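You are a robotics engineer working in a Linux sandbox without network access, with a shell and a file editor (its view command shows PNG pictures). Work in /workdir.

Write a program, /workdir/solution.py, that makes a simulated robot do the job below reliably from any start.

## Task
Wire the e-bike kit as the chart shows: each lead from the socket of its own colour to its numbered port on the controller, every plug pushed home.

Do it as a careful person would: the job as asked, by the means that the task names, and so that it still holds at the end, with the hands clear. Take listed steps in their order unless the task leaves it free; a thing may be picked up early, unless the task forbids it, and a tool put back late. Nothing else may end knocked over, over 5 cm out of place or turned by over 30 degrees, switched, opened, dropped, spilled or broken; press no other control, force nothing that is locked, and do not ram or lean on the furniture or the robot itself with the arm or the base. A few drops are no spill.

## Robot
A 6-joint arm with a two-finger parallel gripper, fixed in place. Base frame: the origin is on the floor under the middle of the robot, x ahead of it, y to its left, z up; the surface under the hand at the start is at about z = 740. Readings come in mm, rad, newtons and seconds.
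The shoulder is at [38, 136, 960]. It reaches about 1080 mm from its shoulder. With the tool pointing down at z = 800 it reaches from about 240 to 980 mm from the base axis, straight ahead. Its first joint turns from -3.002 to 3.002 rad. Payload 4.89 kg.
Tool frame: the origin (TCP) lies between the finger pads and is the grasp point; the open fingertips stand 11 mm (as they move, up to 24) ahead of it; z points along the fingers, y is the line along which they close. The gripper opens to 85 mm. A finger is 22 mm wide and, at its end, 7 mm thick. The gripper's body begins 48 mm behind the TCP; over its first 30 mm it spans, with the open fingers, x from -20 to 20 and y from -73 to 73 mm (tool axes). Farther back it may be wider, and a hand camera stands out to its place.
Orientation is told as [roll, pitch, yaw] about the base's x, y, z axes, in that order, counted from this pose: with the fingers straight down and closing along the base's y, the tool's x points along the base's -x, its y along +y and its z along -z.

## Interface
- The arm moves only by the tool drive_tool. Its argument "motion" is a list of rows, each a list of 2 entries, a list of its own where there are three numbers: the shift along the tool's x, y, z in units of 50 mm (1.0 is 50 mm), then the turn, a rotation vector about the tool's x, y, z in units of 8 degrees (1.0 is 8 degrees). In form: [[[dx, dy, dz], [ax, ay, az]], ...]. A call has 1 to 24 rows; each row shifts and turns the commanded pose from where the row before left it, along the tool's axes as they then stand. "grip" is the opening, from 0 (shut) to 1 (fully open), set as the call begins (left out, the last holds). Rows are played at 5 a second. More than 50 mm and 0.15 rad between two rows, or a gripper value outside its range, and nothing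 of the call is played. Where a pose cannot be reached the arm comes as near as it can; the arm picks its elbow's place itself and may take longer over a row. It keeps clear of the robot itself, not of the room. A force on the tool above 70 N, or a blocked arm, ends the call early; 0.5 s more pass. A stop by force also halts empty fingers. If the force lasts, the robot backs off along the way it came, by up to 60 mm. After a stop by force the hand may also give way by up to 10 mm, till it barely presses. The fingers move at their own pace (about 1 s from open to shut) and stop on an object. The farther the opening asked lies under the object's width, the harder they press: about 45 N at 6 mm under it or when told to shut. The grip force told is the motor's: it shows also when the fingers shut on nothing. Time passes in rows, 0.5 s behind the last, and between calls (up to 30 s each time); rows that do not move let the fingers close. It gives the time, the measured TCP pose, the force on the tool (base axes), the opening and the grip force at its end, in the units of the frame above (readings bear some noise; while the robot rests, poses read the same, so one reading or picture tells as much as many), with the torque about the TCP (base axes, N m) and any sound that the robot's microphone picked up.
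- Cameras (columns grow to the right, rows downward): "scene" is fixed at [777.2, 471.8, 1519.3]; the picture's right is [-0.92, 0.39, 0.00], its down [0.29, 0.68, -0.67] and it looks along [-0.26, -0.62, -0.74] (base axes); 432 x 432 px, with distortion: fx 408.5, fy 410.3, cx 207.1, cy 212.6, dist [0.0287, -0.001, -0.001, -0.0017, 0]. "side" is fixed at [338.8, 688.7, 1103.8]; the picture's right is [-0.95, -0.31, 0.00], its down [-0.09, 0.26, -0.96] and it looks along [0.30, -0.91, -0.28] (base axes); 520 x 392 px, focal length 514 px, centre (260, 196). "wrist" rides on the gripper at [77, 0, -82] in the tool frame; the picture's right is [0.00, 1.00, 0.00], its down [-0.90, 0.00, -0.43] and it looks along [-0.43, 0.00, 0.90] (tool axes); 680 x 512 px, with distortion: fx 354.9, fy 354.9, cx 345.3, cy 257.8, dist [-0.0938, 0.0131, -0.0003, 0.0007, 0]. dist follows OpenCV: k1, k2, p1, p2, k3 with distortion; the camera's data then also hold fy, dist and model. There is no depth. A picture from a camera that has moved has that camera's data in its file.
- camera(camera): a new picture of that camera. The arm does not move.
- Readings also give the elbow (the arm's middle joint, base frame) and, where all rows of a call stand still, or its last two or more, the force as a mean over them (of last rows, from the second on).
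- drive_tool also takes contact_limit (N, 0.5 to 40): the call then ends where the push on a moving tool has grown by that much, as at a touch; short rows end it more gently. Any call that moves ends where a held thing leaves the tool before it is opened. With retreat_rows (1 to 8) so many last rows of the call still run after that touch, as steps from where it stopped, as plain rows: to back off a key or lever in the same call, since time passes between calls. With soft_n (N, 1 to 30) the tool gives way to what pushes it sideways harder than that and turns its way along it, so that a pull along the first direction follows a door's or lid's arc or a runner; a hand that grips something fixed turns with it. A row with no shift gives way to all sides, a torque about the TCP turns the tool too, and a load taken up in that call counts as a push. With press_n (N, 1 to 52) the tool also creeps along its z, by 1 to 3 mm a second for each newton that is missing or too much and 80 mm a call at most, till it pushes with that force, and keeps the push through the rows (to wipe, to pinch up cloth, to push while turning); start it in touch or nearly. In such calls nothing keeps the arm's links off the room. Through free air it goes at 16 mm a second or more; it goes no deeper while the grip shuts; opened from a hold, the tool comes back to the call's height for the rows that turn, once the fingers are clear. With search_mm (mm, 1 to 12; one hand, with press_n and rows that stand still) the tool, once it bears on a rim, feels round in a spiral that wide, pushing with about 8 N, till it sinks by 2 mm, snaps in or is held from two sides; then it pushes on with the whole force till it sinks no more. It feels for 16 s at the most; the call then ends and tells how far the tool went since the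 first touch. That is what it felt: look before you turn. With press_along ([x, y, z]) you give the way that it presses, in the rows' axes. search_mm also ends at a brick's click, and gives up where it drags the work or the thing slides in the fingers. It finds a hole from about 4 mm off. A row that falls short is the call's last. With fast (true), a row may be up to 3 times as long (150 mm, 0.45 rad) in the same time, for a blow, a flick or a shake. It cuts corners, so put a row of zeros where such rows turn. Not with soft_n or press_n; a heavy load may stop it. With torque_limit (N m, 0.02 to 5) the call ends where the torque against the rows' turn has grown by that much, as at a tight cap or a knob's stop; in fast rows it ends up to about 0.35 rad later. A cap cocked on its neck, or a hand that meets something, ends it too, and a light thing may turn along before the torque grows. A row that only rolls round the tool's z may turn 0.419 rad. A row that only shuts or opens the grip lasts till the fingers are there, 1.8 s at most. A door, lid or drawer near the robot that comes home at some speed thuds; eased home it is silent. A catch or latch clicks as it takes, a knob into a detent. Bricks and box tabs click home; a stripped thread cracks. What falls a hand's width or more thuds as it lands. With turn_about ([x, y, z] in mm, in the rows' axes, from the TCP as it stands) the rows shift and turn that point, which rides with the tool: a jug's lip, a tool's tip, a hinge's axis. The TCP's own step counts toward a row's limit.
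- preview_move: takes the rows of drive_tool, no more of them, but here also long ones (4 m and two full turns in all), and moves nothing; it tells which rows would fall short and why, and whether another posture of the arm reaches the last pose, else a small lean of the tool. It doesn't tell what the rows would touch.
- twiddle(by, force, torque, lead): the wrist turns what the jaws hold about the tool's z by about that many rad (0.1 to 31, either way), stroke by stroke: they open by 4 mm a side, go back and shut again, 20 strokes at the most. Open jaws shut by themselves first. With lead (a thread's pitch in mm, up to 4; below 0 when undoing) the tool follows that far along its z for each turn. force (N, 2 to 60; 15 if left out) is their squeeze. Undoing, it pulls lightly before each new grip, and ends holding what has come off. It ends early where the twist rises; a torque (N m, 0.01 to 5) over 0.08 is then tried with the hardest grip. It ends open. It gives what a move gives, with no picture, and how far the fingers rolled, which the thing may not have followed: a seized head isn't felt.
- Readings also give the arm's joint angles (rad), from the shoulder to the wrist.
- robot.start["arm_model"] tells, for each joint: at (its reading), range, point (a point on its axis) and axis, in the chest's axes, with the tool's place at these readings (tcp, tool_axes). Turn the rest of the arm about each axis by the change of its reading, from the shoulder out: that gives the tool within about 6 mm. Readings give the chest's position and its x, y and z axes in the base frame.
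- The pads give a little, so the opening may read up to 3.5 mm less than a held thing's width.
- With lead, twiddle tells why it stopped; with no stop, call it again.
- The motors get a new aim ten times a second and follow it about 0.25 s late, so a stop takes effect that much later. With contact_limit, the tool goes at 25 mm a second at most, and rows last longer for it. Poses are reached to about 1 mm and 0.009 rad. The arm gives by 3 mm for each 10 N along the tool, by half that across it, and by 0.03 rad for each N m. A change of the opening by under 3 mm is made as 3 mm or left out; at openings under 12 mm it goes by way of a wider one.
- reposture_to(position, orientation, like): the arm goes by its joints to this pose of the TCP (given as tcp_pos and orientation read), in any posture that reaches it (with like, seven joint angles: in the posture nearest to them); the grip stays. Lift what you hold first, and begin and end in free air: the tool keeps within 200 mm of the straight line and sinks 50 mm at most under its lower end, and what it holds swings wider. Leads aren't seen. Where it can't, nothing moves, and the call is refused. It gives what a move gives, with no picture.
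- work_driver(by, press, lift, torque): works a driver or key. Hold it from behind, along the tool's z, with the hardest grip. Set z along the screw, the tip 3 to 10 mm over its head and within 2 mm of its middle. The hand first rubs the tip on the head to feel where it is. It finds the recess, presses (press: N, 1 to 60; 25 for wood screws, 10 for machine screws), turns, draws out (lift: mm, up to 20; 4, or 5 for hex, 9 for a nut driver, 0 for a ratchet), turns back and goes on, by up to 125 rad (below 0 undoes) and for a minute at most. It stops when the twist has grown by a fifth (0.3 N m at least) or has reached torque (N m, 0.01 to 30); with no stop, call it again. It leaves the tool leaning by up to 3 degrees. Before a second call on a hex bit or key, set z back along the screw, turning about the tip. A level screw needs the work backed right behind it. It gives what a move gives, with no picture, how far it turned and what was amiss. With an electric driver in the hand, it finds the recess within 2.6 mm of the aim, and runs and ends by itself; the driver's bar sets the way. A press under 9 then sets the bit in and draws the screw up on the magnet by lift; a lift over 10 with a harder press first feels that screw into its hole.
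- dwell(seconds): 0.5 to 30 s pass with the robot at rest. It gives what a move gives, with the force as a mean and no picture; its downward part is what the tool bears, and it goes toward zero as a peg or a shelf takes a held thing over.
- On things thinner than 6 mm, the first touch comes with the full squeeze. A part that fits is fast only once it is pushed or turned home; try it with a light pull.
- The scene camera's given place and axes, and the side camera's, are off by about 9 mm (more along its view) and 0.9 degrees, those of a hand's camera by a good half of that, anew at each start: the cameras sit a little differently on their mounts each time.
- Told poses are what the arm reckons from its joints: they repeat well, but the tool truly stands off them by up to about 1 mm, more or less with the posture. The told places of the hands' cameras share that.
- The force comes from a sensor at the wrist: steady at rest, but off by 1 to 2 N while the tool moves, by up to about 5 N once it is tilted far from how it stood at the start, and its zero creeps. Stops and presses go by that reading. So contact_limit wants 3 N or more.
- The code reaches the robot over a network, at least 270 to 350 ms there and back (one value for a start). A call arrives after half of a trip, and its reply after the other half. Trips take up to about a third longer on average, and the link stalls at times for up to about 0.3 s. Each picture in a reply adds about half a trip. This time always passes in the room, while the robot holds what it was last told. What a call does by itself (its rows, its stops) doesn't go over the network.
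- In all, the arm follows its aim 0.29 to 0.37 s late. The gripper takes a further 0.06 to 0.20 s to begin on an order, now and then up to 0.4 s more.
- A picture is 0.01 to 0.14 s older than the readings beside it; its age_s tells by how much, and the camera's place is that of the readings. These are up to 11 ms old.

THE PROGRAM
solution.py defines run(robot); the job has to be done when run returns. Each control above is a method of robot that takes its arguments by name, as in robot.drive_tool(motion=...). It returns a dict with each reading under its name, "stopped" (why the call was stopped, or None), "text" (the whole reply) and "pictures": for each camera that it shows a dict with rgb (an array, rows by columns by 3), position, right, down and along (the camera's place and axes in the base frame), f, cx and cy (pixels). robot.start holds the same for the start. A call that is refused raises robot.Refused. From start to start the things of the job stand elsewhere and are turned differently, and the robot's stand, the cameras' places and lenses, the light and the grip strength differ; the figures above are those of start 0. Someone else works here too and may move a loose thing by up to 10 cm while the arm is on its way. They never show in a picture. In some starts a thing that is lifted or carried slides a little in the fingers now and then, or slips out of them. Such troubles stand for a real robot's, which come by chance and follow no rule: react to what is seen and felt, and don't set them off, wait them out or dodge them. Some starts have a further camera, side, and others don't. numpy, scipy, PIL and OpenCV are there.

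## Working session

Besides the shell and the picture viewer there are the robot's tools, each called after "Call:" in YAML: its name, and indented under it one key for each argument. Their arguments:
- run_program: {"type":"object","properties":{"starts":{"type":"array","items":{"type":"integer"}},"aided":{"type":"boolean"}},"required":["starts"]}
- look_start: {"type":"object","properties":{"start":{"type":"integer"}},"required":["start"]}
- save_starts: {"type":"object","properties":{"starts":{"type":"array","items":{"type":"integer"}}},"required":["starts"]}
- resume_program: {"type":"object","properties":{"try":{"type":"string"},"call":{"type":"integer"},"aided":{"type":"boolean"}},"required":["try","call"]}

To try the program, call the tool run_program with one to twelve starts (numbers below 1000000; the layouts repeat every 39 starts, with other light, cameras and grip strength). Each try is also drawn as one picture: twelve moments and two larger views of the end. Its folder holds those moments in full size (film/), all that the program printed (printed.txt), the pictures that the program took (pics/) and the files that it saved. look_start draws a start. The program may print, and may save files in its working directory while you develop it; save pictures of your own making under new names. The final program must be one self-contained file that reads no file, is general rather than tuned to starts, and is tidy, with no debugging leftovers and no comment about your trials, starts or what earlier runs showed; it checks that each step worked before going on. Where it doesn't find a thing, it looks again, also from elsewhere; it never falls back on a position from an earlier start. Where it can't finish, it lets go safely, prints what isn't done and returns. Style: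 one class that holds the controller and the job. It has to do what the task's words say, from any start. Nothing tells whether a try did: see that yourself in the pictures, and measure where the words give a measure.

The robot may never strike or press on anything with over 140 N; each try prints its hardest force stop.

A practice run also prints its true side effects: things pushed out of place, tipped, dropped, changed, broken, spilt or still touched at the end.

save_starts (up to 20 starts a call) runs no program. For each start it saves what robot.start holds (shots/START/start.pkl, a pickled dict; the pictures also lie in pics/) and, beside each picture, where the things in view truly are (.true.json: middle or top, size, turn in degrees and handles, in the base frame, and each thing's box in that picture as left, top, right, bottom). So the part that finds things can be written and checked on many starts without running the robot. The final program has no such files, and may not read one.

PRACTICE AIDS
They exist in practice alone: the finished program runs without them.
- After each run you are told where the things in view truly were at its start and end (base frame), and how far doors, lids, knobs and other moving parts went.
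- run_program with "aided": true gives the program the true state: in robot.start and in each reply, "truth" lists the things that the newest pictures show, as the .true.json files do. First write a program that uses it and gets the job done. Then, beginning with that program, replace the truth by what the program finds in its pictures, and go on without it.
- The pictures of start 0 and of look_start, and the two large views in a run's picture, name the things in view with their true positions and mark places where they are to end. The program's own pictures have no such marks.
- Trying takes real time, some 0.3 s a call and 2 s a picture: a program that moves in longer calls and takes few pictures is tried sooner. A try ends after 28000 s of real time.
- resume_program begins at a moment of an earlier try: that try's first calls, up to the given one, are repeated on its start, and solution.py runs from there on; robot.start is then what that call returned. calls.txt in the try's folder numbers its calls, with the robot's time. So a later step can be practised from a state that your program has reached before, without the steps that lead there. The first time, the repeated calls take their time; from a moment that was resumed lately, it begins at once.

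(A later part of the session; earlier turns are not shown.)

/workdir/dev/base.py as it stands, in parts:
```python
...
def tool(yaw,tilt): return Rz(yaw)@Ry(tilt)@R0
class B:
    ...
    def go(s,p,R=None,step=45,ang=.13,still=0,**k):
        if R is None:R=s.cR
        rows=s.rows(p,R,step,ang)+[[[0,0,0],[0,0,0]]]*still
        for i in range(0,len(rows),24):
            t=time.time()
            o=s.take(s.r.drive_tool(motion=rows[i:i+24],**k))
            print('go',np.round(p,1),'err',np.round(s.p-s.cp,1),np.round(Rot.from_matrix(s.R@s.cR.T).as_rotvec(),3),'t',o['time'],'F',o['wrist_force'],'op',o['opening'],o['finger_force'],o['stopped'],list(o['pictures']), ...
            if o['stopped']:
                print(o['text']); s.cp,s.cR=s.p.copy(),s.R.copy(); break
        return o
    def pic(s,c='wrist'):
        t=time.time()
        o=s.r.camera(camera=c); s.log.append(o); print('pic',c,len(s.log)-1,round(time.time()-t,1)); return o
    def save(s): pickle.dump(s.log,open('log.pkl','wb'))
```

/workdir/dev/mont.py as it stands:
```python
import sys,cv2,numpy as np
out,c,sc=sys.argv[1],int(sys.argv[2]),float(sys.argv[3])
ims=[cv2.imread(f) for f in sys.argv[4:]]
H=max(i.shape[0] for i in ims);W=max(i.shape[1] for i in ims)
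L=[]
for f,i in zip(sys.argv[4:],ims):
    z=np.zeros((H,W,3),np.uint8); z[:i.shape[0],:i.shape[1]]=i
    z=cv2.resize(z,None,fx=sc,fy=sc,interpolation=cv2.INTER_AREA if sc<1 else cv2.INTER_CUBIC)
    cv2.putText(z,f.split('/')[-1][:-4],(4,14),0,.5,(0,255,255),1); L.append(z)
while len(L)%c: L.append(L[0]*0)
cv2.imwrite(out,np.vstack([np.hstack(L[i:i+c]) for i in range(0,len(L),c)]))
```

View /workdir/dev/m.png

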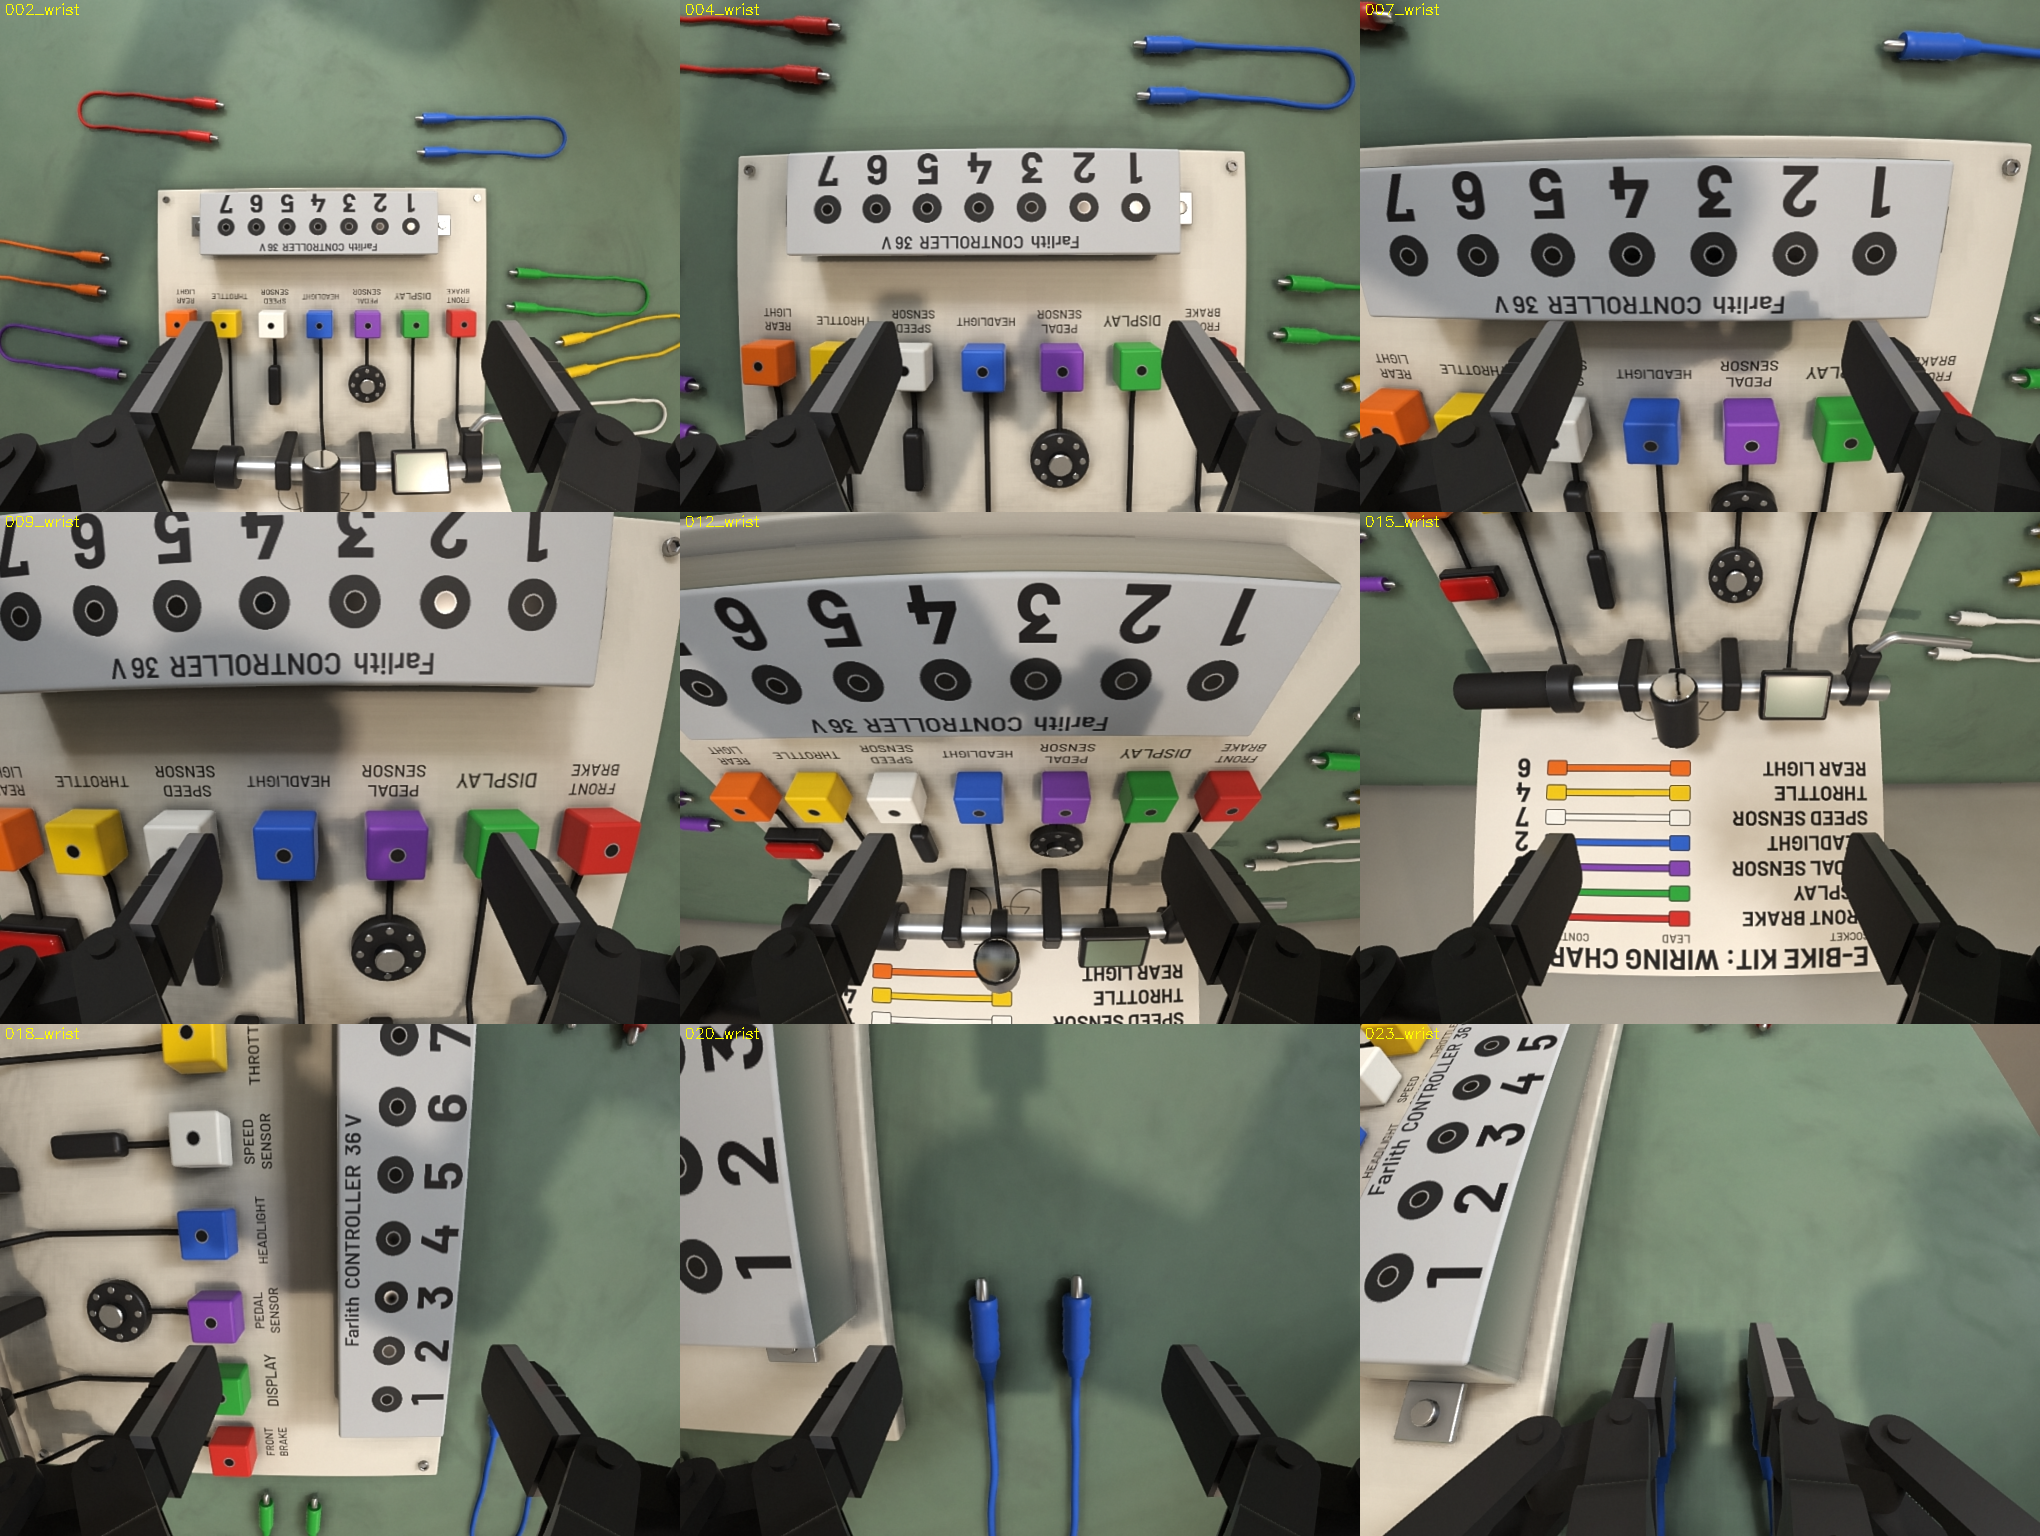

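View /workdir/dev/m1.png

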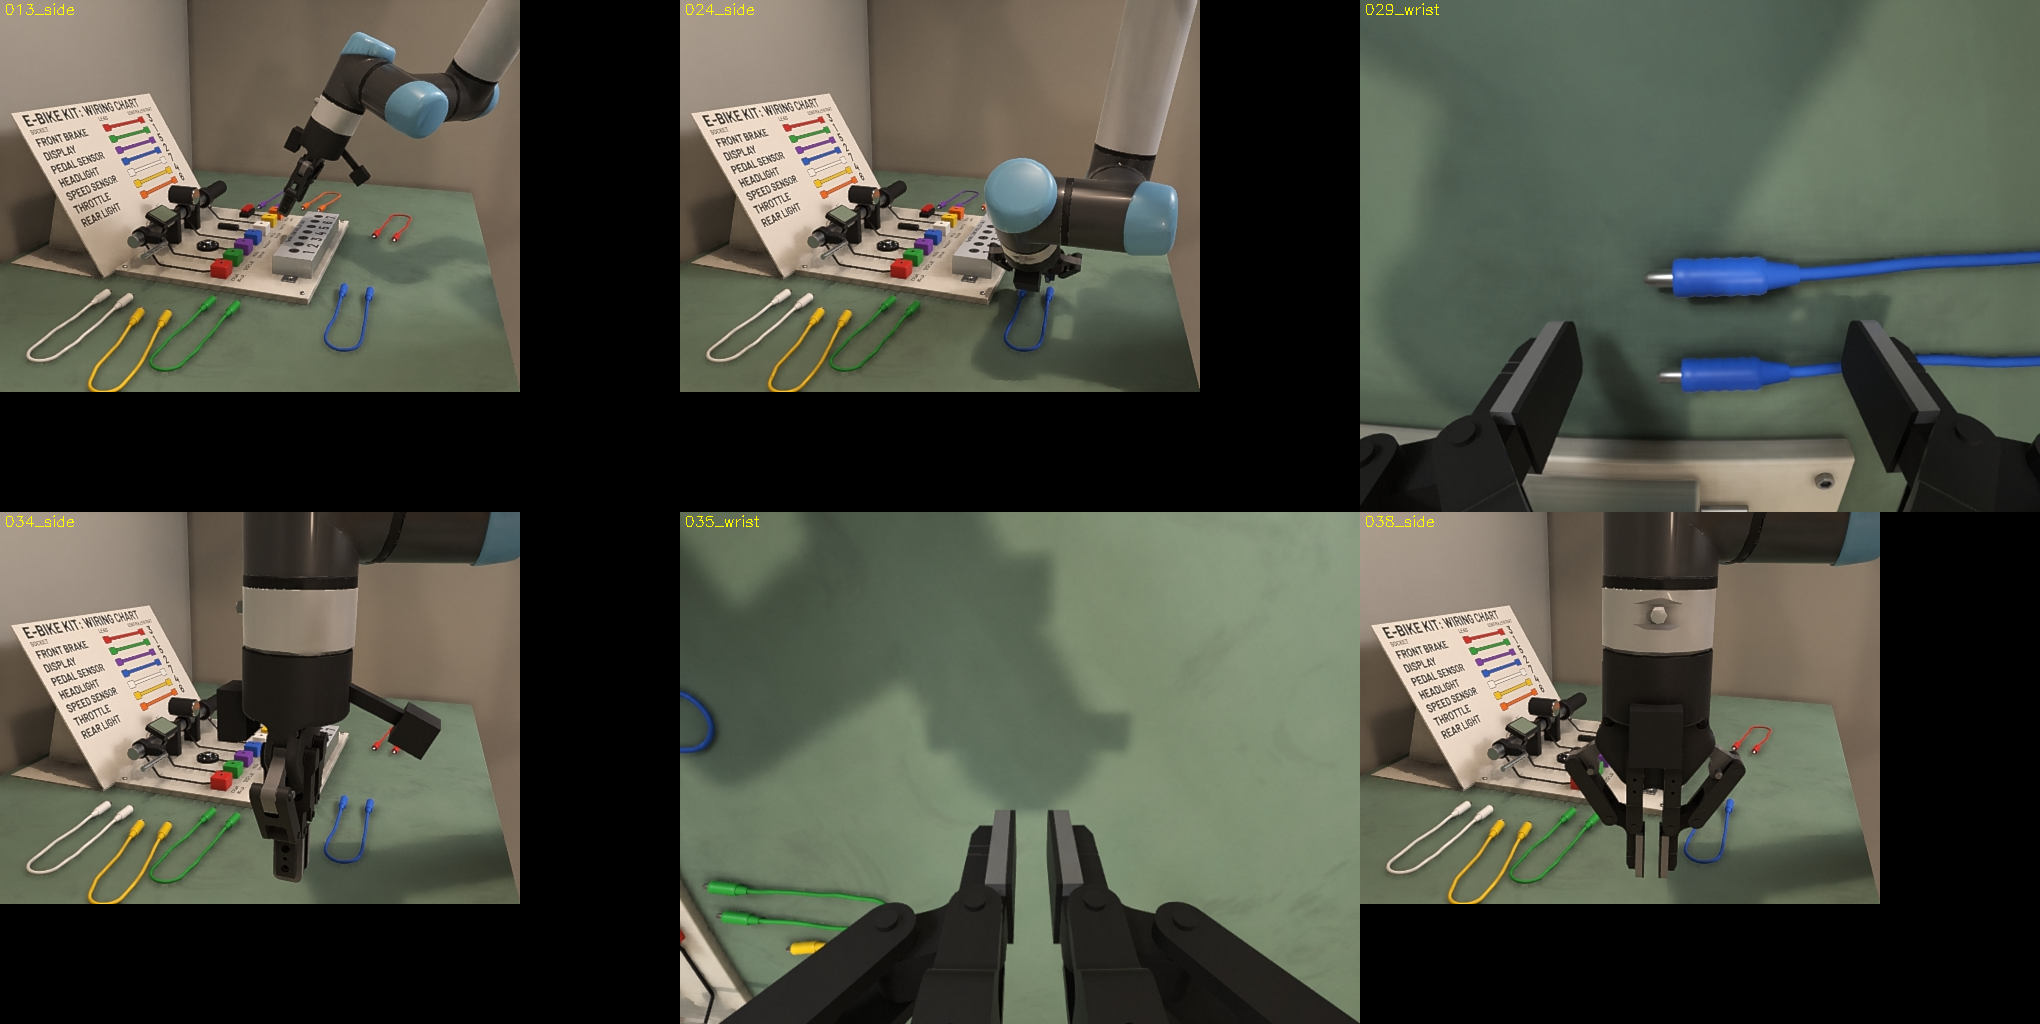

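```bash
cd /workdir; cat > dev/cam.py <<'E'
import numpy as np, cv2, json, pickle
from scipy.spatial.transform import Rotation as Rot
def load(path):
    d=json.load(open(path+'.json')); d={k:(np.array(v) if isinstance(v,list) else v) for k,v in d.items()}
    d['rgb']=cv2.imread(path+'.png')[...,::-1].copy(); return d
class Cam:
    def __init__(s,d,c=np.zeros(6)):
        R=np.array([d['right'],d['down'],d['along']]).T
        u,_,v=np.linalg.svd(R); R=u@v
        s.p=np.array(d['position'])+R@c[:3]; s.R=R@Rot.from_rotvec(c[3:6]).as_matrix()
        s.K=np.array([[d['f'],0,d['cx']],[0,d.get('fy',d['f']),d['cy']],[0,0,1]]); s.D=np.array(d.get('dist',np.zeros(5)),float); s.rgb=d['rgb']
        if len(c)>6: s.K[0,0]+=c[6]; s.K[1,1]+=c[6]; s.K[0,2]+=c[7]; s.K[1,2]+=c[8]; s.D[0]+=c[9]
    def proj(s,P):
        Q=(np.atleast_2d(P)-s.p)@s.R
        return cv2.projectPoints(Q.astype(float),np.zeros(3),np.zeros(3),s.K,s.D)[0][:,0]
    def ray(s,uv):
        n=cv2.undistortPointsIter(np.atleast_2d(uv).astype(float)[:,None],s.K,s.D,None,None,(3,30,1e-9))[:,0]
        return np.c_[n,np.ones(len(n))]@s.R.T
    def onz(s,uv,z):
        r=s.ray(uv); return s.p+r*((z-s.p[2])/r[:,2])[:,None]
E
cat > dev/ba0.py <<'E'
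import sys; sys.path.insert(0,'dev')
from cam import *
from scipy.optimize import least_squares
D='runs/003_start0/pics/'
obs={'002':{**{6-i:p for i,p in enumerate([(226,227),(256,227),(287,227),(318,227),(349,227),(380,226),(411,226)])},**{13-i:p for i,p in enumerate([(177,325),(223,325),(271,326),(319,326),(368,326),(416,325),(464,325)])}},
'004':{**{6-i:p for i,p in enumerate([(147,209),(196,208),(247,208),(299,207),(351,207),(404,207),(456,207)])},13:(78,367),10:(302,372),9:(382,372),8:(461,370)},
'007':{**{6-i:p for i,p in enumerate([(48,256),(117,255),(192,255),(271,255),(353,255),(435,254),(514,254)])},10:(290,446),9:(391,446),8:(490,443)},
'009':{**{6-i:p for i,p in enumerate([(19,104),(94,98),(176,94),(264,91),(355,90),(445,90),(532,93)])},12:(72,340),10:(284,344),9:(397,343),7:(611,338)},
'012':{**{5-i:p for i,p in enumerate([(96,174),(178,171),(265,169),(356,168),(446,168),(532,169)])},**{13-i:p for i,p in enumerate([(60,299),(135,300),(215,301),(300,301),(386,300),(470,299),(552,297)])}},
'018':{**{5-i:p for i,p in enumerate([(397,83),(395,151),(393,215),(391,273),(389,327),(387,375)])},11:(193,114),10:(202,212),9:(210,299),7:(229,438)}}
pics={k:load(D+k+'_wrist') for k in obs}
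X0=np.array([Cam(pics['002']).onz(obs['002'][i],785)[0] for i in range(14)])
def res(x):
    X=x[6:].reshape(-1,3); r=[]
    for k,o in obs.items():
        r.append((Cam(pics[k],x[:6]).proj(X[list(o)])-np.array(list(o.values()))).ravel())
    return np.concatenate(r+[x[:3]/10,x[3:6]/.02])
s=least_squares(res,np.r_[np.zeros(6),X0.ravel()],x_scale='jac')
np.set_printoptions(precision=3,suppress=True)
X=s.x[6:].reshape(-1,3);print(s.x[:6],np.std(s.fun));print(X); print(np.linalg.norm(np.diff(X,axis=0),axis=1))
c=s.x[:6]
C=Cam(load(D+'029_wrist'),c)
print(C.onz([(285,279),(313,278),(405,275),(441,273),(360,258),(360,294),(297,376),(322,375),(400,373),(430,371),(560,256),(560,268),(305,273),(305,286)],745.5))
C=Cam(load(D+'020_wrist'),c);print(C.onz([(301,254),(304,275),(306,340),(396,252)],745.5))
C=Cam(pics['002'],c);print('board',C.onz([(158,190),(486,188),(487,440)],752));print('ctl',C.onz([(200,193),(437,191),(437,253),(201,254)],X[0,2]))
print('cable',C.onz([(452,118),(540,119),(560,124),(565,137),(560,150),(540,156),(452,152)],742))
C=Cam(pics['009'],c);print('sock',C.onz([(254,310),(317,310),(317,368),(255,368)],X[10,2]))
E
python3 dev/ba0.py; python3 -c "
import cv2
a=cv2.imread('runs/003_start0/pics/029_wrist.png')[240:400,270:470];b=cv2.imread('runs/003_start0/pics/009_wrist.png')
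import numpy as np
m=np.hstack([a,np.vstack([b[50:130,220:480],b[300:380,220:480]])])
cv2.imwrite('dev/m.png',cv2.resize(m,None,fx=3,fy=3,interpolation=cv2.INTER_CUBIC))"
```

```text
[-2.6    2.453  5.32   0.002  0.001 -0.001] 0.3580885946626283
[[ 537.284  -85.178  785.388]
 [ 537.332 -117.232  785.65 ]
 [ 537.658 -149.326  785.62 ]
 [ 537.667 -181.419  785.977]
 [ 537.759 -213.43   786.065]
 [ 537.682 -245.296  786.446]
 [ 537.849 -277.099  786.455]
 [ 642.952  -23.806  772.08 ]
 [ 642.198  -77.083  773.538]
 [ 643.02  -128.881  773.213]
 [ 642.754 -180.955  773.967]
 [ 643.05  -232.968  774.027]
 [ 643.145 -285.08   774.444]
 [ 643.403 -336.919  774.088]]
[ 32.055  32.095  32.096  32.011  31.868  31.804 274.61   53.302  51.805
  52.081  52.014  52.113  51.841]
[[408.8   -72.008 745.5  ]
 [408.413 -63.267 745.5  ]
 [407.314 -34.852 745.5  ]
 [406.617 -23.719 745.5  ]
 [401.528 -48.848 745.5  ]
 [414.146 -48.614 745.5  ]
 [449.024 -70.793 745.5  ]
 [448.424 -61.685 745.5  ]
 [447.452 -33.533 745.5  ]
 [446.621 -22.726 745.5  ]
 [400.747  13.236 745.5  ]
 [404.923  14.366 745.5  ]
 [406.669 -65.664 745.5  ]
 [411.277 -65.893 745.5  ]]
[[449.052 -70.275 745.5  ]
 [448.047 -61.017 745.5  ]
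 [448.085 -30.113 745.5  ]
 [409.217 -71.272 745.5  ]]
board [[ 491.702 -370.512  752.   ]
 [ 490.439    7.487  752.   ]
 [ 784.602   13.17   752.   ]]
ctl [[ 501.981 -305.97   785.388]
 [ 500.614  -58.117  785.388]
 [ 565.031  -58.297  785.388]
 [ 566.035 -304.593  785.388]]
cable [[405.898 -27.927 742.   ]
 [403.785  80.169 742.   ]
 [408.92  105.556 742.   ]
 [424.699 111.425 742.   ]
 [440.858 104.438 742.   ]
 [448.935  78.752 742.   ]
 [446.585 -28.615 742.   ]]
sock [[ 626.225 -193.585  773.967]
 [ 626.075 -165.382  773.967]
 [ 655.612 -166.139  773.967]
 [ 655.973 -195.491  773.967]]
```

View /workdir/dev/m.png

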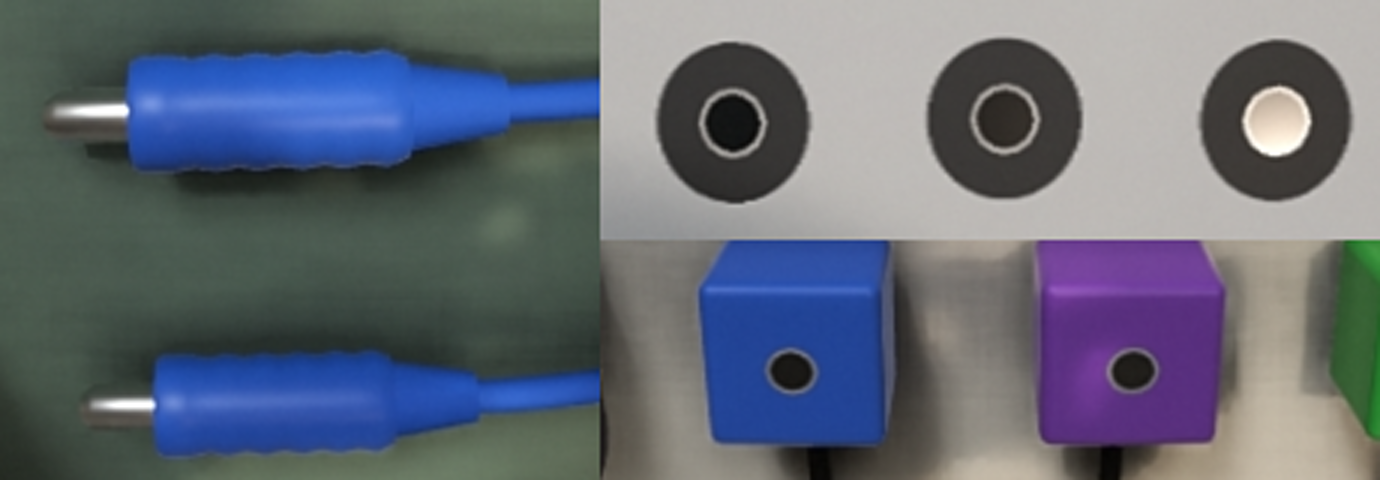

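```bash
cd /workdir; cat > dev/g.py <<'E'
import sys; sys.path.insert(0,'dev')
from cam import *
np.set_printoptions(precision=1,suppress=True)
C=Cam(load('runs/003_start0/pics/034_side'))
def f(uv,y=350):
    r=C.ray(uv); P=C.p+r*((y-C.p[1])/r[:,1])[:,None]; return np.c_[428-P[:,0],900-P[:,2]]
print('tip',f([(274,366),(300,370)],362))
print('cam',f([(388,226),(422,247),(441,213),(406,196)],362))
print('box',f([(218,227),(218,175),(240,229)],365))
print('base',f([(242,200),(350,200),(243,100),(357,100)]))
E
python3 dev/g.py
cat dev/base.py > solution.py; cat >> solution.py <<'E'
Z=[[0,0,0],[0,0,0]]
def pick(b,c,phi,a,back=3):
    d=np.array([np.cos(np.radians(phi)),np.sin(np.radians(phi)),0])
    R=tool(phi+180,a)
    g=np.array(c,float)-back*d
    corner=np.array([-11,0,23.5])
    p=np.array([g[0],g[1],740])-R@corner
    b.go(p+[0,0,60],R,grip=.3)
    b.go(p+[0,0,8],R); b.pic()
    b.go(p+[0,0,-8],R,step=1.5,contact_limit=4)
    print('touch at',b.p-p)
    b.go(b.p+[0,0,1.5],R,still=2)
    b.go(b.cp,R,grip=0,still=5); b.pic()
    tip=np.array([c[0],c[1],745.5])+24*d
    t=b.R.T@(tip-b.p); print('tip in tool',t)
    b.go(b.cp+[0,0,100],R,step=20); b.pic()
    return t
def run(robot):
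    b=B(robot)
    a=55
    b.go([450,0,900],tool(90,30))
    t=pick(b,[448,-46,745.5],-88,a)
    R=tool(90,a-90); H=np.array([537.4,-117.3,786])
    b.go(np.array([448,-60,850])-R@t,R,step=20); b.pic(); b.pic('side')
    R=tool(0,a-90)
    b.go(H+[0,0,30]-R@t,R,step=20); b.pic(); b.pic('side')
    b.go(H+[0,0,4]-R@t,R,step=20); b.pic()
    for i in range(12):
        o=b.go(b.cp+[0,0,-2],still=2); print([l for l in o['text'].split('\n') if l.split(':')[0] not in ('time','tcp_pos','orientation','wrist_force','opening','finger_force','joint angles','elbow','chest position','chest axes') and 'allow' not in l], b.p+b.R@t-H)
        if i%3==2: b.pic()
        if o['wrist_force'][2]>30: break
    b.pic(); b.pic('side')
    b.go(b.cp,grip=.3,still=3); b.go(b.cp-R[:,2]*60); b.pic(); b.pic('side')
    b.go([520,-100,1000],tool(0,25)); b.pic(); b.pic('side')
    b.save()
E
```

```text
tip [[-6.3 29.6]
 [14.  28.7]]
cam [[  70.2  -91.7]
 [  92.4  -79.8]
 [ 101.8 -103.8]
 [  79.9 -112.9]]
box [[ -48.4  -78.9]
 [ -47.5 -117.6]
 [ -31.5  -79.3]]
base [[ -35.3  -96.2]
 [  43.1 -103.5]
 [ -33.8 -168.5]
 [  44.4 -170.9]]
```

Call:
run_program:
  starts: [0]
  aided: true

```text
start 0: the program ran to its end; ended at 59 s after 43 calls; force stops 0; side effects: none; picture: runs/004_start0/film.png
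truly, at the start (base frame, mm): red lead middle [392.0, -414.0, 743.0]; red plug middle [387.0, -317.0, 746.0], turned -8.0 degrees; red plug middle [426.0, -323.0, 746.0], turned -8.0 degrees; green lead middle [617.0, 155.0, 743.0]; green plug middle [589.0, 62.0, 746.0], turned -4.0 degrees; green plug middle [629.0, 59.0, 746.0], turned -4.0 degrees; purple lead middle [681.0, -532.0, 743.0]; purple plug middle [669.0, -436.0, 746.0], turned -4.0 degrees; purple plug middle [708.0, -439.0, 746.0], turned -4.0 degrees; blue lead middle [425.0, 48.0, 743.0]; blue plug middle [408.0, -47.0, 746.0], turned 2.0 degrees; blue plug middle [448.0, -46.0, 746.0], turned 2.0 degrees; white lead middle [771.0, 188.0, 743.0]; white plug middle [749.0, 93.0, 746.0], turned -1.0 degrees; white plug middle [789.0, 92.0, 746.0], turned -1.0 degrees; yellow lead middle [671.0, 217.0, 743.0]
truly, at the end (base frame, mm): red lead middle [392.0, -414.0, 743.0]; red plug middle [387.0, -317.0, 746.0], turned -8.0 degrees; red plug middle [426.0, -323.0, 746.0], turned -8.0 degrees; green lead middle [617.0, 155.0, 743.0]; green plug middle [589.0, 62.0, 746.0], turned -4.0 degrees; green plug middle [629.0, 59.0, 746.0], turned -4.0 degrees; purple lead middle [681.0, -532.0, 743.0]; purple plug middle [669.0, -436.0, 746.0], turned -4.0 degrees; purple plug middle [708.0, -439.0, 746.0], turned -4.0 degrees; blue lead middle [568.0, -58.0, 822.0]; blue plug middle [476.0, -58.0, 752.0], turned 118.0 degrees; blue plug middle [537.0, -116.0, 800.0], turned -179.0 degrees; white lead middle [771.0, 188.0, 743.0]; white plug middle [749.0, 93.0, 746.0], turned -1.0 degrees; white plug middle [789.0, 92.0, 746.0], turned -1.0 degrees; yellow lead middle [671.0, 217.0, 743.0]
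8.4] op 11.8 45.1 None [] q [-0.757, 0.36, 0.0, 2.59, 3.426, 1.157, -0.66] 3.2
['mean force: [2.38, 2.42, 8.42]', 'moment: [0.2, -0.07, 0.08]'] [ 1.06807438  1.02494884 -3.95902566]
pic wrist 9 1.7
go [ 519.3 -117.1  816. ] err [0.7 0.7 5.4] [ 0.002 -0.012  0.006] t 39.7 F [2.2, 3.1, 11.7] op 11.8 44.9 None [] q [-0.759, 0.365, 0.0, 2.592, 3.433, 1.154, -0.661] 2.6
['mean force: [1.87, 2.35, 11.11]', 'moment: [0.22, -0.08, 0.09]'] [ 1.1876325   0.84401441 -4.4034435 ]
go [ 519.3 -117.1  814. ] err [0.8 0.7 3.7] [-0.002 -0.007  0.003] t 41.2 F [1.6, 1.0, 7.2] op 11.8 44.3 None [] q [-0.754, 0.379, 0.0, 2.592, 3.447, 1.162, -0.656] 2.7
['mean force: [1.61, 0.74, 8.73]', 'moment: [0.09, -0.01, 0.04]', 'heard: snap'] [ 1.08846556  0.6519477  -8.19511418]
go [ 519.3 -117.1  812. ] err [0.7 0.8 5.2] [-0.001 -0.01   0.004] t 42.8 F [1.0, 0.4, 11.8] op 11.8 44.9 None [] q [-0.756, 0.384, 0.0, 2.594, 3.456, 1.161, -0.658] 3.0
['mean force: [1.06, 0.44, 11.46]', 'moment: [0.13, -0.05, 0.08]'] [ 1.10826406  0.81410459 -8.64001676]
pic wrist 10 1.7
go [ 519.3 -117.1  810. ] err [0.6 0.8 6.9] [-0.003 -0.014  0.003] t 44.9 F [0.4, 1.0, 14.7] op 11.8 44.9 None [] q [-0.757, 0.387, 0.0, 2.595, 3.464, 1.157, -0.658] 2.5
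['mean force: [0.73, 0.86, 14.67]', 'moment: [0.13, -0.16, 0.07]'] [ 1.16751881  0.68539039 -8.86483488]
go [ 519.3 -117.1  808. ] err [0.4 0.8 8.8] [-0.002 -0.019  0.005] t 46.4 F [0.4, 1.8, 19.2] op 11.8 44.8 None [] q [-0.759, 0.391, 0.0, 2.597, 3.475, 1.154, -0.66] 2.4
['mean force: [0.23, 1.71, 19.37]', 'moment: [0.16, -0.22, 0.09]'] [ 1.16662129  0.76728595 -8.87132184]
go [ 519.3 -117.1  806. ] err [ 0.2  0.8 10.6] [-0.002 -0.025  0.007] t 48.0 F [0.3, 2.0, 25.1] op 11.8 44.6 None [] q [-0.763, 0.396, 0.0, 2.601, 3.485, 1.148, -0.661] 2.7
['mean force: [0.23, 2.35, 24.86]', 'moment: [0.24, -0.34, 0.14]'] [ 1.2047263   0.80715879 -8.95742126]
pic wrist 11 1.9
pic wrist 12 2.1
pic side 13 1.5
go [ 519.3 -117.1  806. ] err [ 1.   0.3 10.6] [-0.003 -0.026  0.005] t 52.1 F [1.9, 0.0, -1.4] op 25.1 0.1 None [] q [-0.764, 0.398, 0.0, 2.599, 3.487, 1.145, -0.661] 3.0
go [ 484.9 -117.1  855.2] err [0.3 1.1 0.2] [ 0.002 -0.002  0.006] t 53.4 F [2.0, -0.5, -1.8] op 25.1 0.0 None [] q [-0.836, 0.136, 0.0, 2.667, 3.239, 1.127, -0.742] 1.7
pic wrist 14 1.5
pic side 15 1.0
go [ 520 -100 1000] err [0.5 0.6 1. ] [-0.002  0.004  0.006] t 57.4 F [-1.1, 0.4, 0.3] op 25.1 0.1 None [] q [-0.408, 0.213, 0.0, 1.66, 1.466, 1.745, -0.379] 2.3
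pic wrist 16 2.0
pic side 17 1.1
```

```bash
cd /workdir/runs/004_start0; sed 's/ q \[[^]]*\]//' printed.txt | head -48 | cut -c1-200; cd pics; ls *.png | tail -n +4 | tr '\n' ' '; python3 /workdir/dev/mont.py /workdir/dev/m.png 4 .75 $(ls *.png | tail -n +4 | sed -n '1,8p;13p;16,18p')
```

```text
go [450   0 900] err [-0.4 -0.5  0.3] [ 0.002 -0.002 -0.001] t 3.4 F [-0.1, 0.3, -0.4] op 85.1 0.1 None [] 2.1
go [447.4 -30.1 822.5] err [-0.  -0.1  0.3] [-0.002  0.001 -0.005] t 5.2 F [0.2, 0.3, -0.3] op 25.5 0.0 None [] 1.2
go [447.4 -30.1 770.5] err [-0.4  0.2 -0.1] [-0.002  0.001 -0.005] t 6.5 F [-0.1, -0.1, -0.4] op 25.5 0.2 None [] 1.5
pic wrist 0 2.0
go [447.4 -30.1 754.5] err [-0.6  0.1  8.3] [-0.001  0.001 -0.003] t 9.5 F [-0.4, 0.2, 0.1] op 25.5 0.1 stopped in row 8: the force on the tool changed by as much as was asked; the commanded pose now 
time: 9.5
tcp_pos: [446.8, -30.0, 762.8]
orientation: [0.002, 0.961, 1.604]
wrist_force: [-0.4, 0.2, 0.1]
moment: [0.05, -0.06, 0.07]
opening: 25.5
finger_force: 0.1
joint angles: [0.089, 0.646, 0.0, 2.396, 2.96, 2.529, -1.471]
elbow: [314.1, 30.0, 1298.9]
joints allow a turn about the tool's z of: [4.538, -1.571]
chest position: [-0.0, -0.1, 959.9]
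chest axes: [[1.0, 0.0, 0.0], [0.0, 1.0, 0.0], [0.0, 0.0, 1.0]]
stopped in row 8: the force on the tool changed by as much as was asked; the commanded pose now lies on the row's line, as far along as the tool got
touch at [-0.64367647  0.06897842  0.31028126]
go [446.8 -30.  764.3] err [ 0.2  0.  -0.6] [-0.     0.001  0.006] t 11.0 F [-0.2, 0.5, -1.0] op 25.5 0.2 None [] 1.0
go [446.8 -30.  764.3] err [ 0.2  0.  -0.7] [-0.     0.001  0.006] t 13.8 F [0.1, 0.1, -0.6] op 11.8 44.6 None [] 3.6
pic wrist 1 1.6
tip in tool [ 8.12909207 -0.23526379 43.1703584 ]
go [446.8 -30.  864.3] err [-0.4  0.2 -0.3] [-0.     0.001  0.006] t 16.2 F [0.0, 0.0, -1.5] op 11.8 45.0 None [] 3.6
pic wrist 2 2.8
go [447.8 -78.1 890. ] err [0.4 0.  0.6] [ 0.    -0.002  0.002] t 20.3 F [1.1, -0.3, -0.4] op 11.8 44.5 None [] 4.7
pic wrist 3 1.8
pic side 4 0.8
go [ 519.3 -117.1  856. ] err [ 0.8  0.3 -0. ] [-0.002 -0.     0.001] t 24.9 F [1.4, -0.4, -1.3] op 11.8 44.8 None [] 4.2
pic wrist 5 1.7
pic side 6 1.0
go [ 519.3 -117.1  830. ] err [ 0.5  0.3 -0. ] [-0.002 -0.     0.002] t 27.3 F [2.4, -0.4, -1.3] op 11.8 44.3 None [] 1.2
pic wrist 7 1.3
go [ 519.3 -117.1  828. ] err [0.3 0.3 0.2] [-0.002  0.002  0.002] t 29.3 F [1.6, -0.2, -1.5] op 11.8 44.7 None [] 1.7
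['mean force: [1.73, -0.22, -1.4]', 'moment: [0.08, 0.14, 0.03]'] [0.22841407 0.23247998 2.14101786]
go [ 519.3 -117.1  826. ] err [ 0.4  0.3 -0. ] [-0.     0.002  0.003] t 30.9 F [1.8, -0.1, -1.8] op 11.8 44.0 None [] 1.5
['mean force: [1.86, -0.1, -1.39]', 'moment: [0.08, 0.14, 0.03]'] [ 0.32847361  0.31882073 -0.05943889]
go [ 519.3 -117.1  824. ] err [1.1 0.6 1.1] [ 0.    -0.003  0.003] t 32.4 F [3.6, 1.1, 1.4] op 11.8 44.7 None [] 2.8
['mean force: [3.33, 0.94, 1.07]', 'moment: [0.13, 0.05, 0.06]'] [ 1.22854372  0.61942094 -0.86879928]
pic wrist 8 1.7
go [ 519.3 -117.1  822. ] err [1.1 0.6 1.8] [ 0.003 -0.005  0.006] t 34.5 F [3.2, 2.3, 4.1] op 11.8 44.8 None [] 2.8
['mean force: [2.92, 2.44, 3.83]', 'moment: [0.2, 0.09, 0.09]'] [ 1.30826908  0.81065203 -2.13274973]
go [ 519.3 -117.1  820. ] err [1.  0.6 3. ] [ 0.003 -0.007  0.006] t 36.1 F [2.4, 2.6, 5.3] op 11.8 45.0 None [] 2.7
['mean force: [2.32, 2.07, 5.35]', 'moment: [0.21, 0.0, 0.08]'] [ 1.28809727  0.81097134 -2.89605356]
go [ 519.3 -117.1  818. ] err [0.7 0.9 3.9] [ 0.002 -0.009  0.005] t 37.7 F [2.7, 3.0, 8.4] op 11.8 45.1 None [] 3.2
['mean force: [2.38, 2.42, 8.42]', 'moment: [0.2, -0.07, 0.08]'] [ 1.06807438  1.02494884 -3.95902566]
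pic wrist 9 1.7
go [ 519.3 -117.1  816. ] err [0.7 0.7 5.4] [ 0.002 -0.012  0.006] t 39.7 F [2.2, 3.1, 11.7] op 11.8 44.9 None [] 2.6
005_wrist.png 010_wrist.png 013_wrist.png 015_wrist.png 016_side.png 019_wrist.png 020_side.png 022_wrist.png 027_wrist.png 032_wrist.png 037_wrist.png 042_wrist.png 043_wrist.png 044_side.png 048_wrist.png 049_side.png 052_wrist.png 053_side.png 
```

View /workdir/dev/m.png

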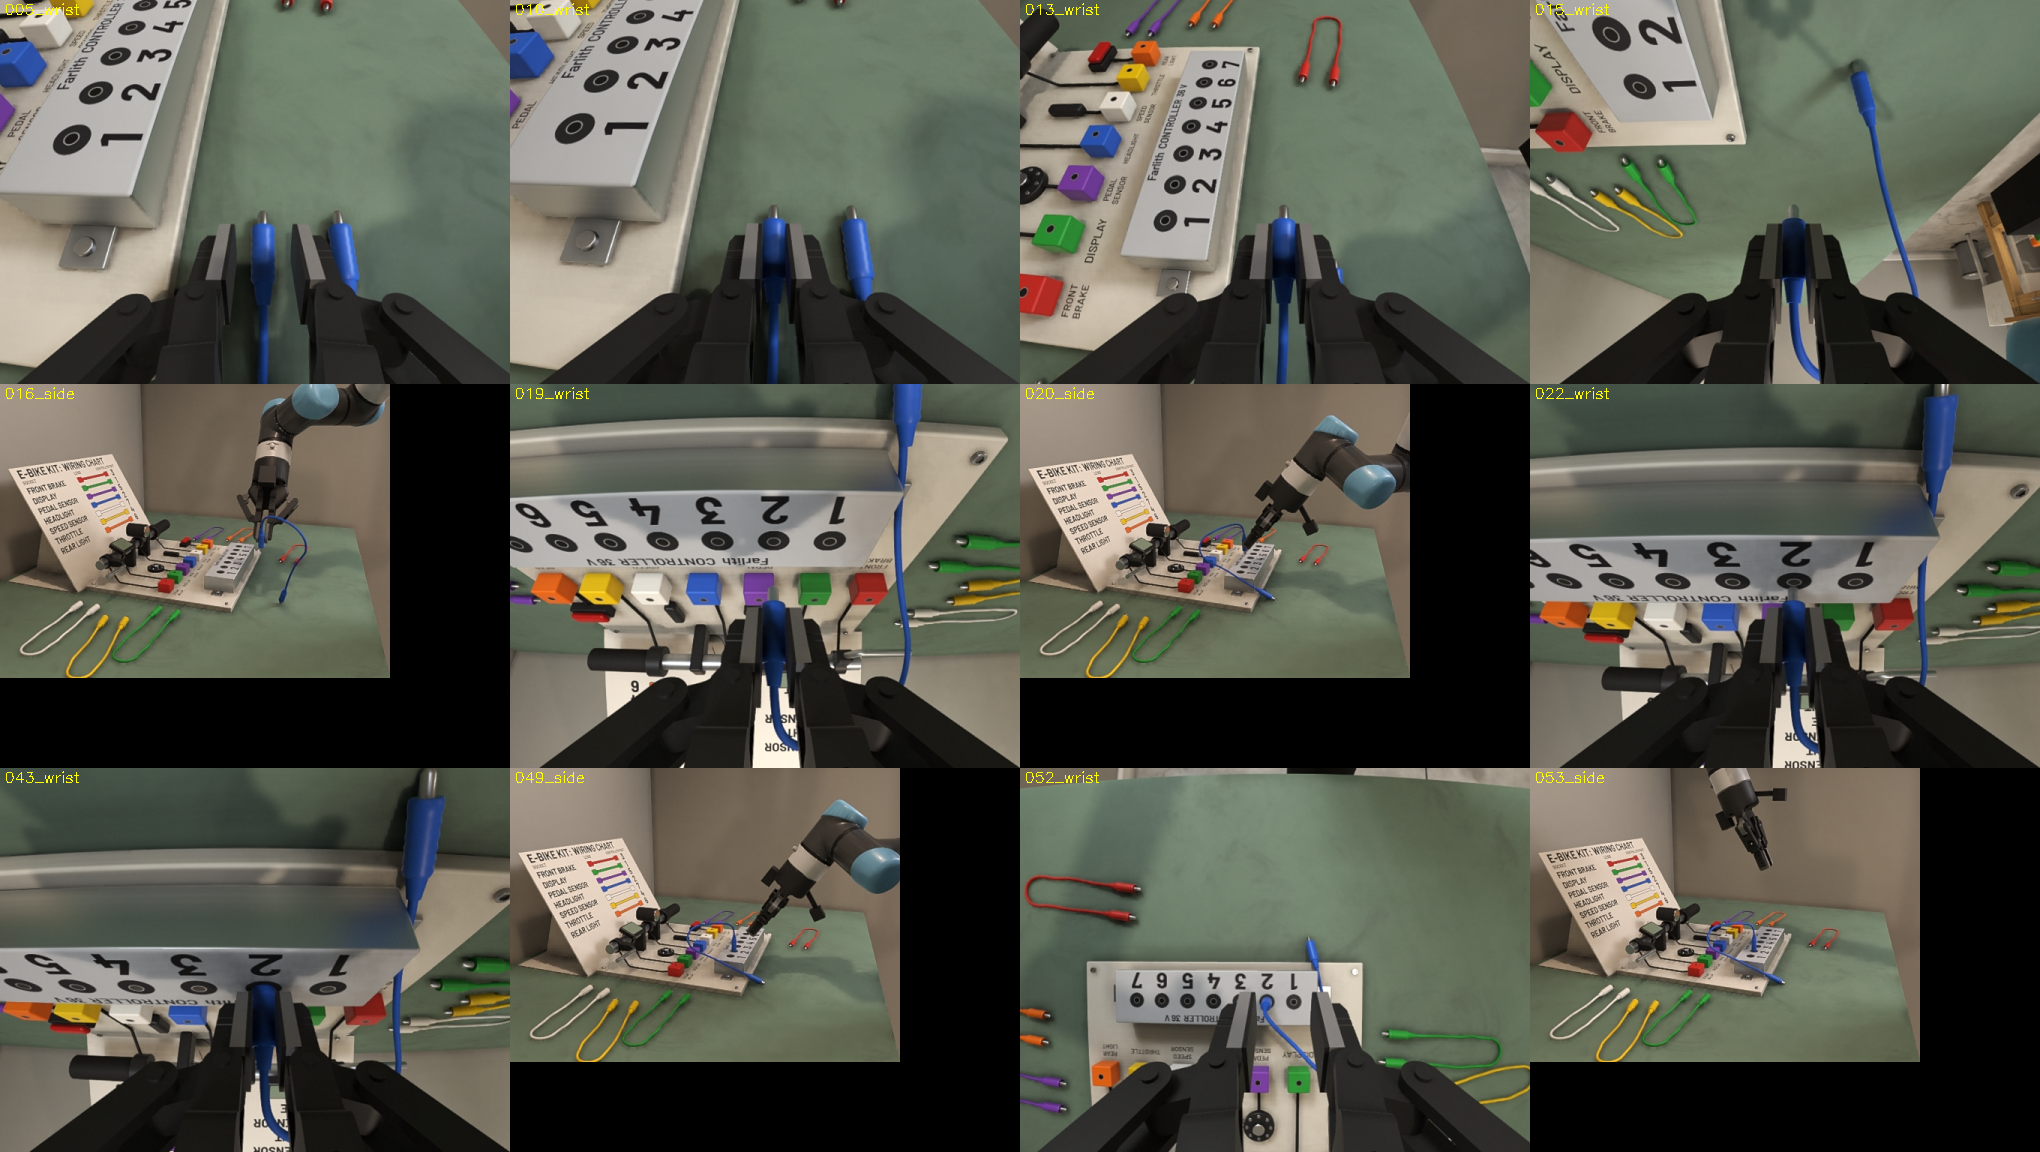

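```bash
cd /workdir; sed -i "s/,list(o\['pictures'\]),'q',o\['joint angles'\],round/,o.get('heard'),round/; s/print(o\['text'\]); s.cp/s.cp/" dev/base.py
cat >> dev/base.py <<'E'
def pick(b,c,phi,a,back=3,pics=False):
    d=np.array([np.cos(np.radians(phi)),np.sin(np.radians(phi)),0])
    R=tool(phi+180,a)
    g=np.array(c,float)-back*d
    corner=np.array([-11,0,23.5])
    p=np.array([g[0],g[1],740])-R@corner
    b.go(p+[0,0,60],R,grip=.3)
    b.go(p+[0,0,1.5],R,step=15)
    b.go(b.cp,R,grip=0,still=1)
    tip=np.array([c[0],c[1],745.5])+24*d
    t=b.R.T@(tip-b.p); print('tip in tool',t)
    b.go(b.cp+[0,0,100],R,step=20)
    return t
def tr(o,c): print([(t['name'],t['centre'],t.get('yaw'),t.get('tilt')) for t in o['truth'] if c in t['name']])
E
cat dev/base.py > solution.py; cat >> solution.py <<'E'
def run(robot):
    b=B(robot)
    a=55
    b.go([450,0,900],tool(90,30))
    t=pick(b,[448,-46,745.5],-88,a)
    b.go([380,150,1000],step=20); tr(b.pic('side'),'blue')
    b.go([420,250,1080],tool(0,a),step=20,still=5); tr(b.pic('side'),'blue')
    b.go([420,250,1080],tool(90,a),step=20,still=5); tr(b.pic('side'),'blue')
    b.go([420,250,1030],tool(90,a-90),step=20,still=5); tr(b.pic('side'),'blue')
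    b.go([420,250,1030],tool(0,a-90),step=20,still=5); tr(b.pic('side'),'blue')
    b.go([400,100,1030],tool(0,a-90),step=20,still=5); 
    b.go([400,100,900],tool(0,a-90),step=20,still=5); tr(b.pic('side'),'blue')
    b.go([400,100,820],tool(0,a-90),step=20,still=5); tr(b.pic('side'),'blue')
    b.go([400,100,1050],tool(90,0),step=20);b.go([400,300,1050],tool(90,0),step=20)
    b.go([400,100,820],tool(90,a-90),step=20); tr(b.pic('side'),'blue')
    b.go([400,-100,820],tool(90,a-90),step=20); tr(b.pic('side'),'blue'); b.pic('scene')
    b.go([400,-200,780],tool(90,a),step=20); tr(b.pic('side'),'blue'); b.pic('scene')
    print('.'*10)
E
```

```text
(no output)
```

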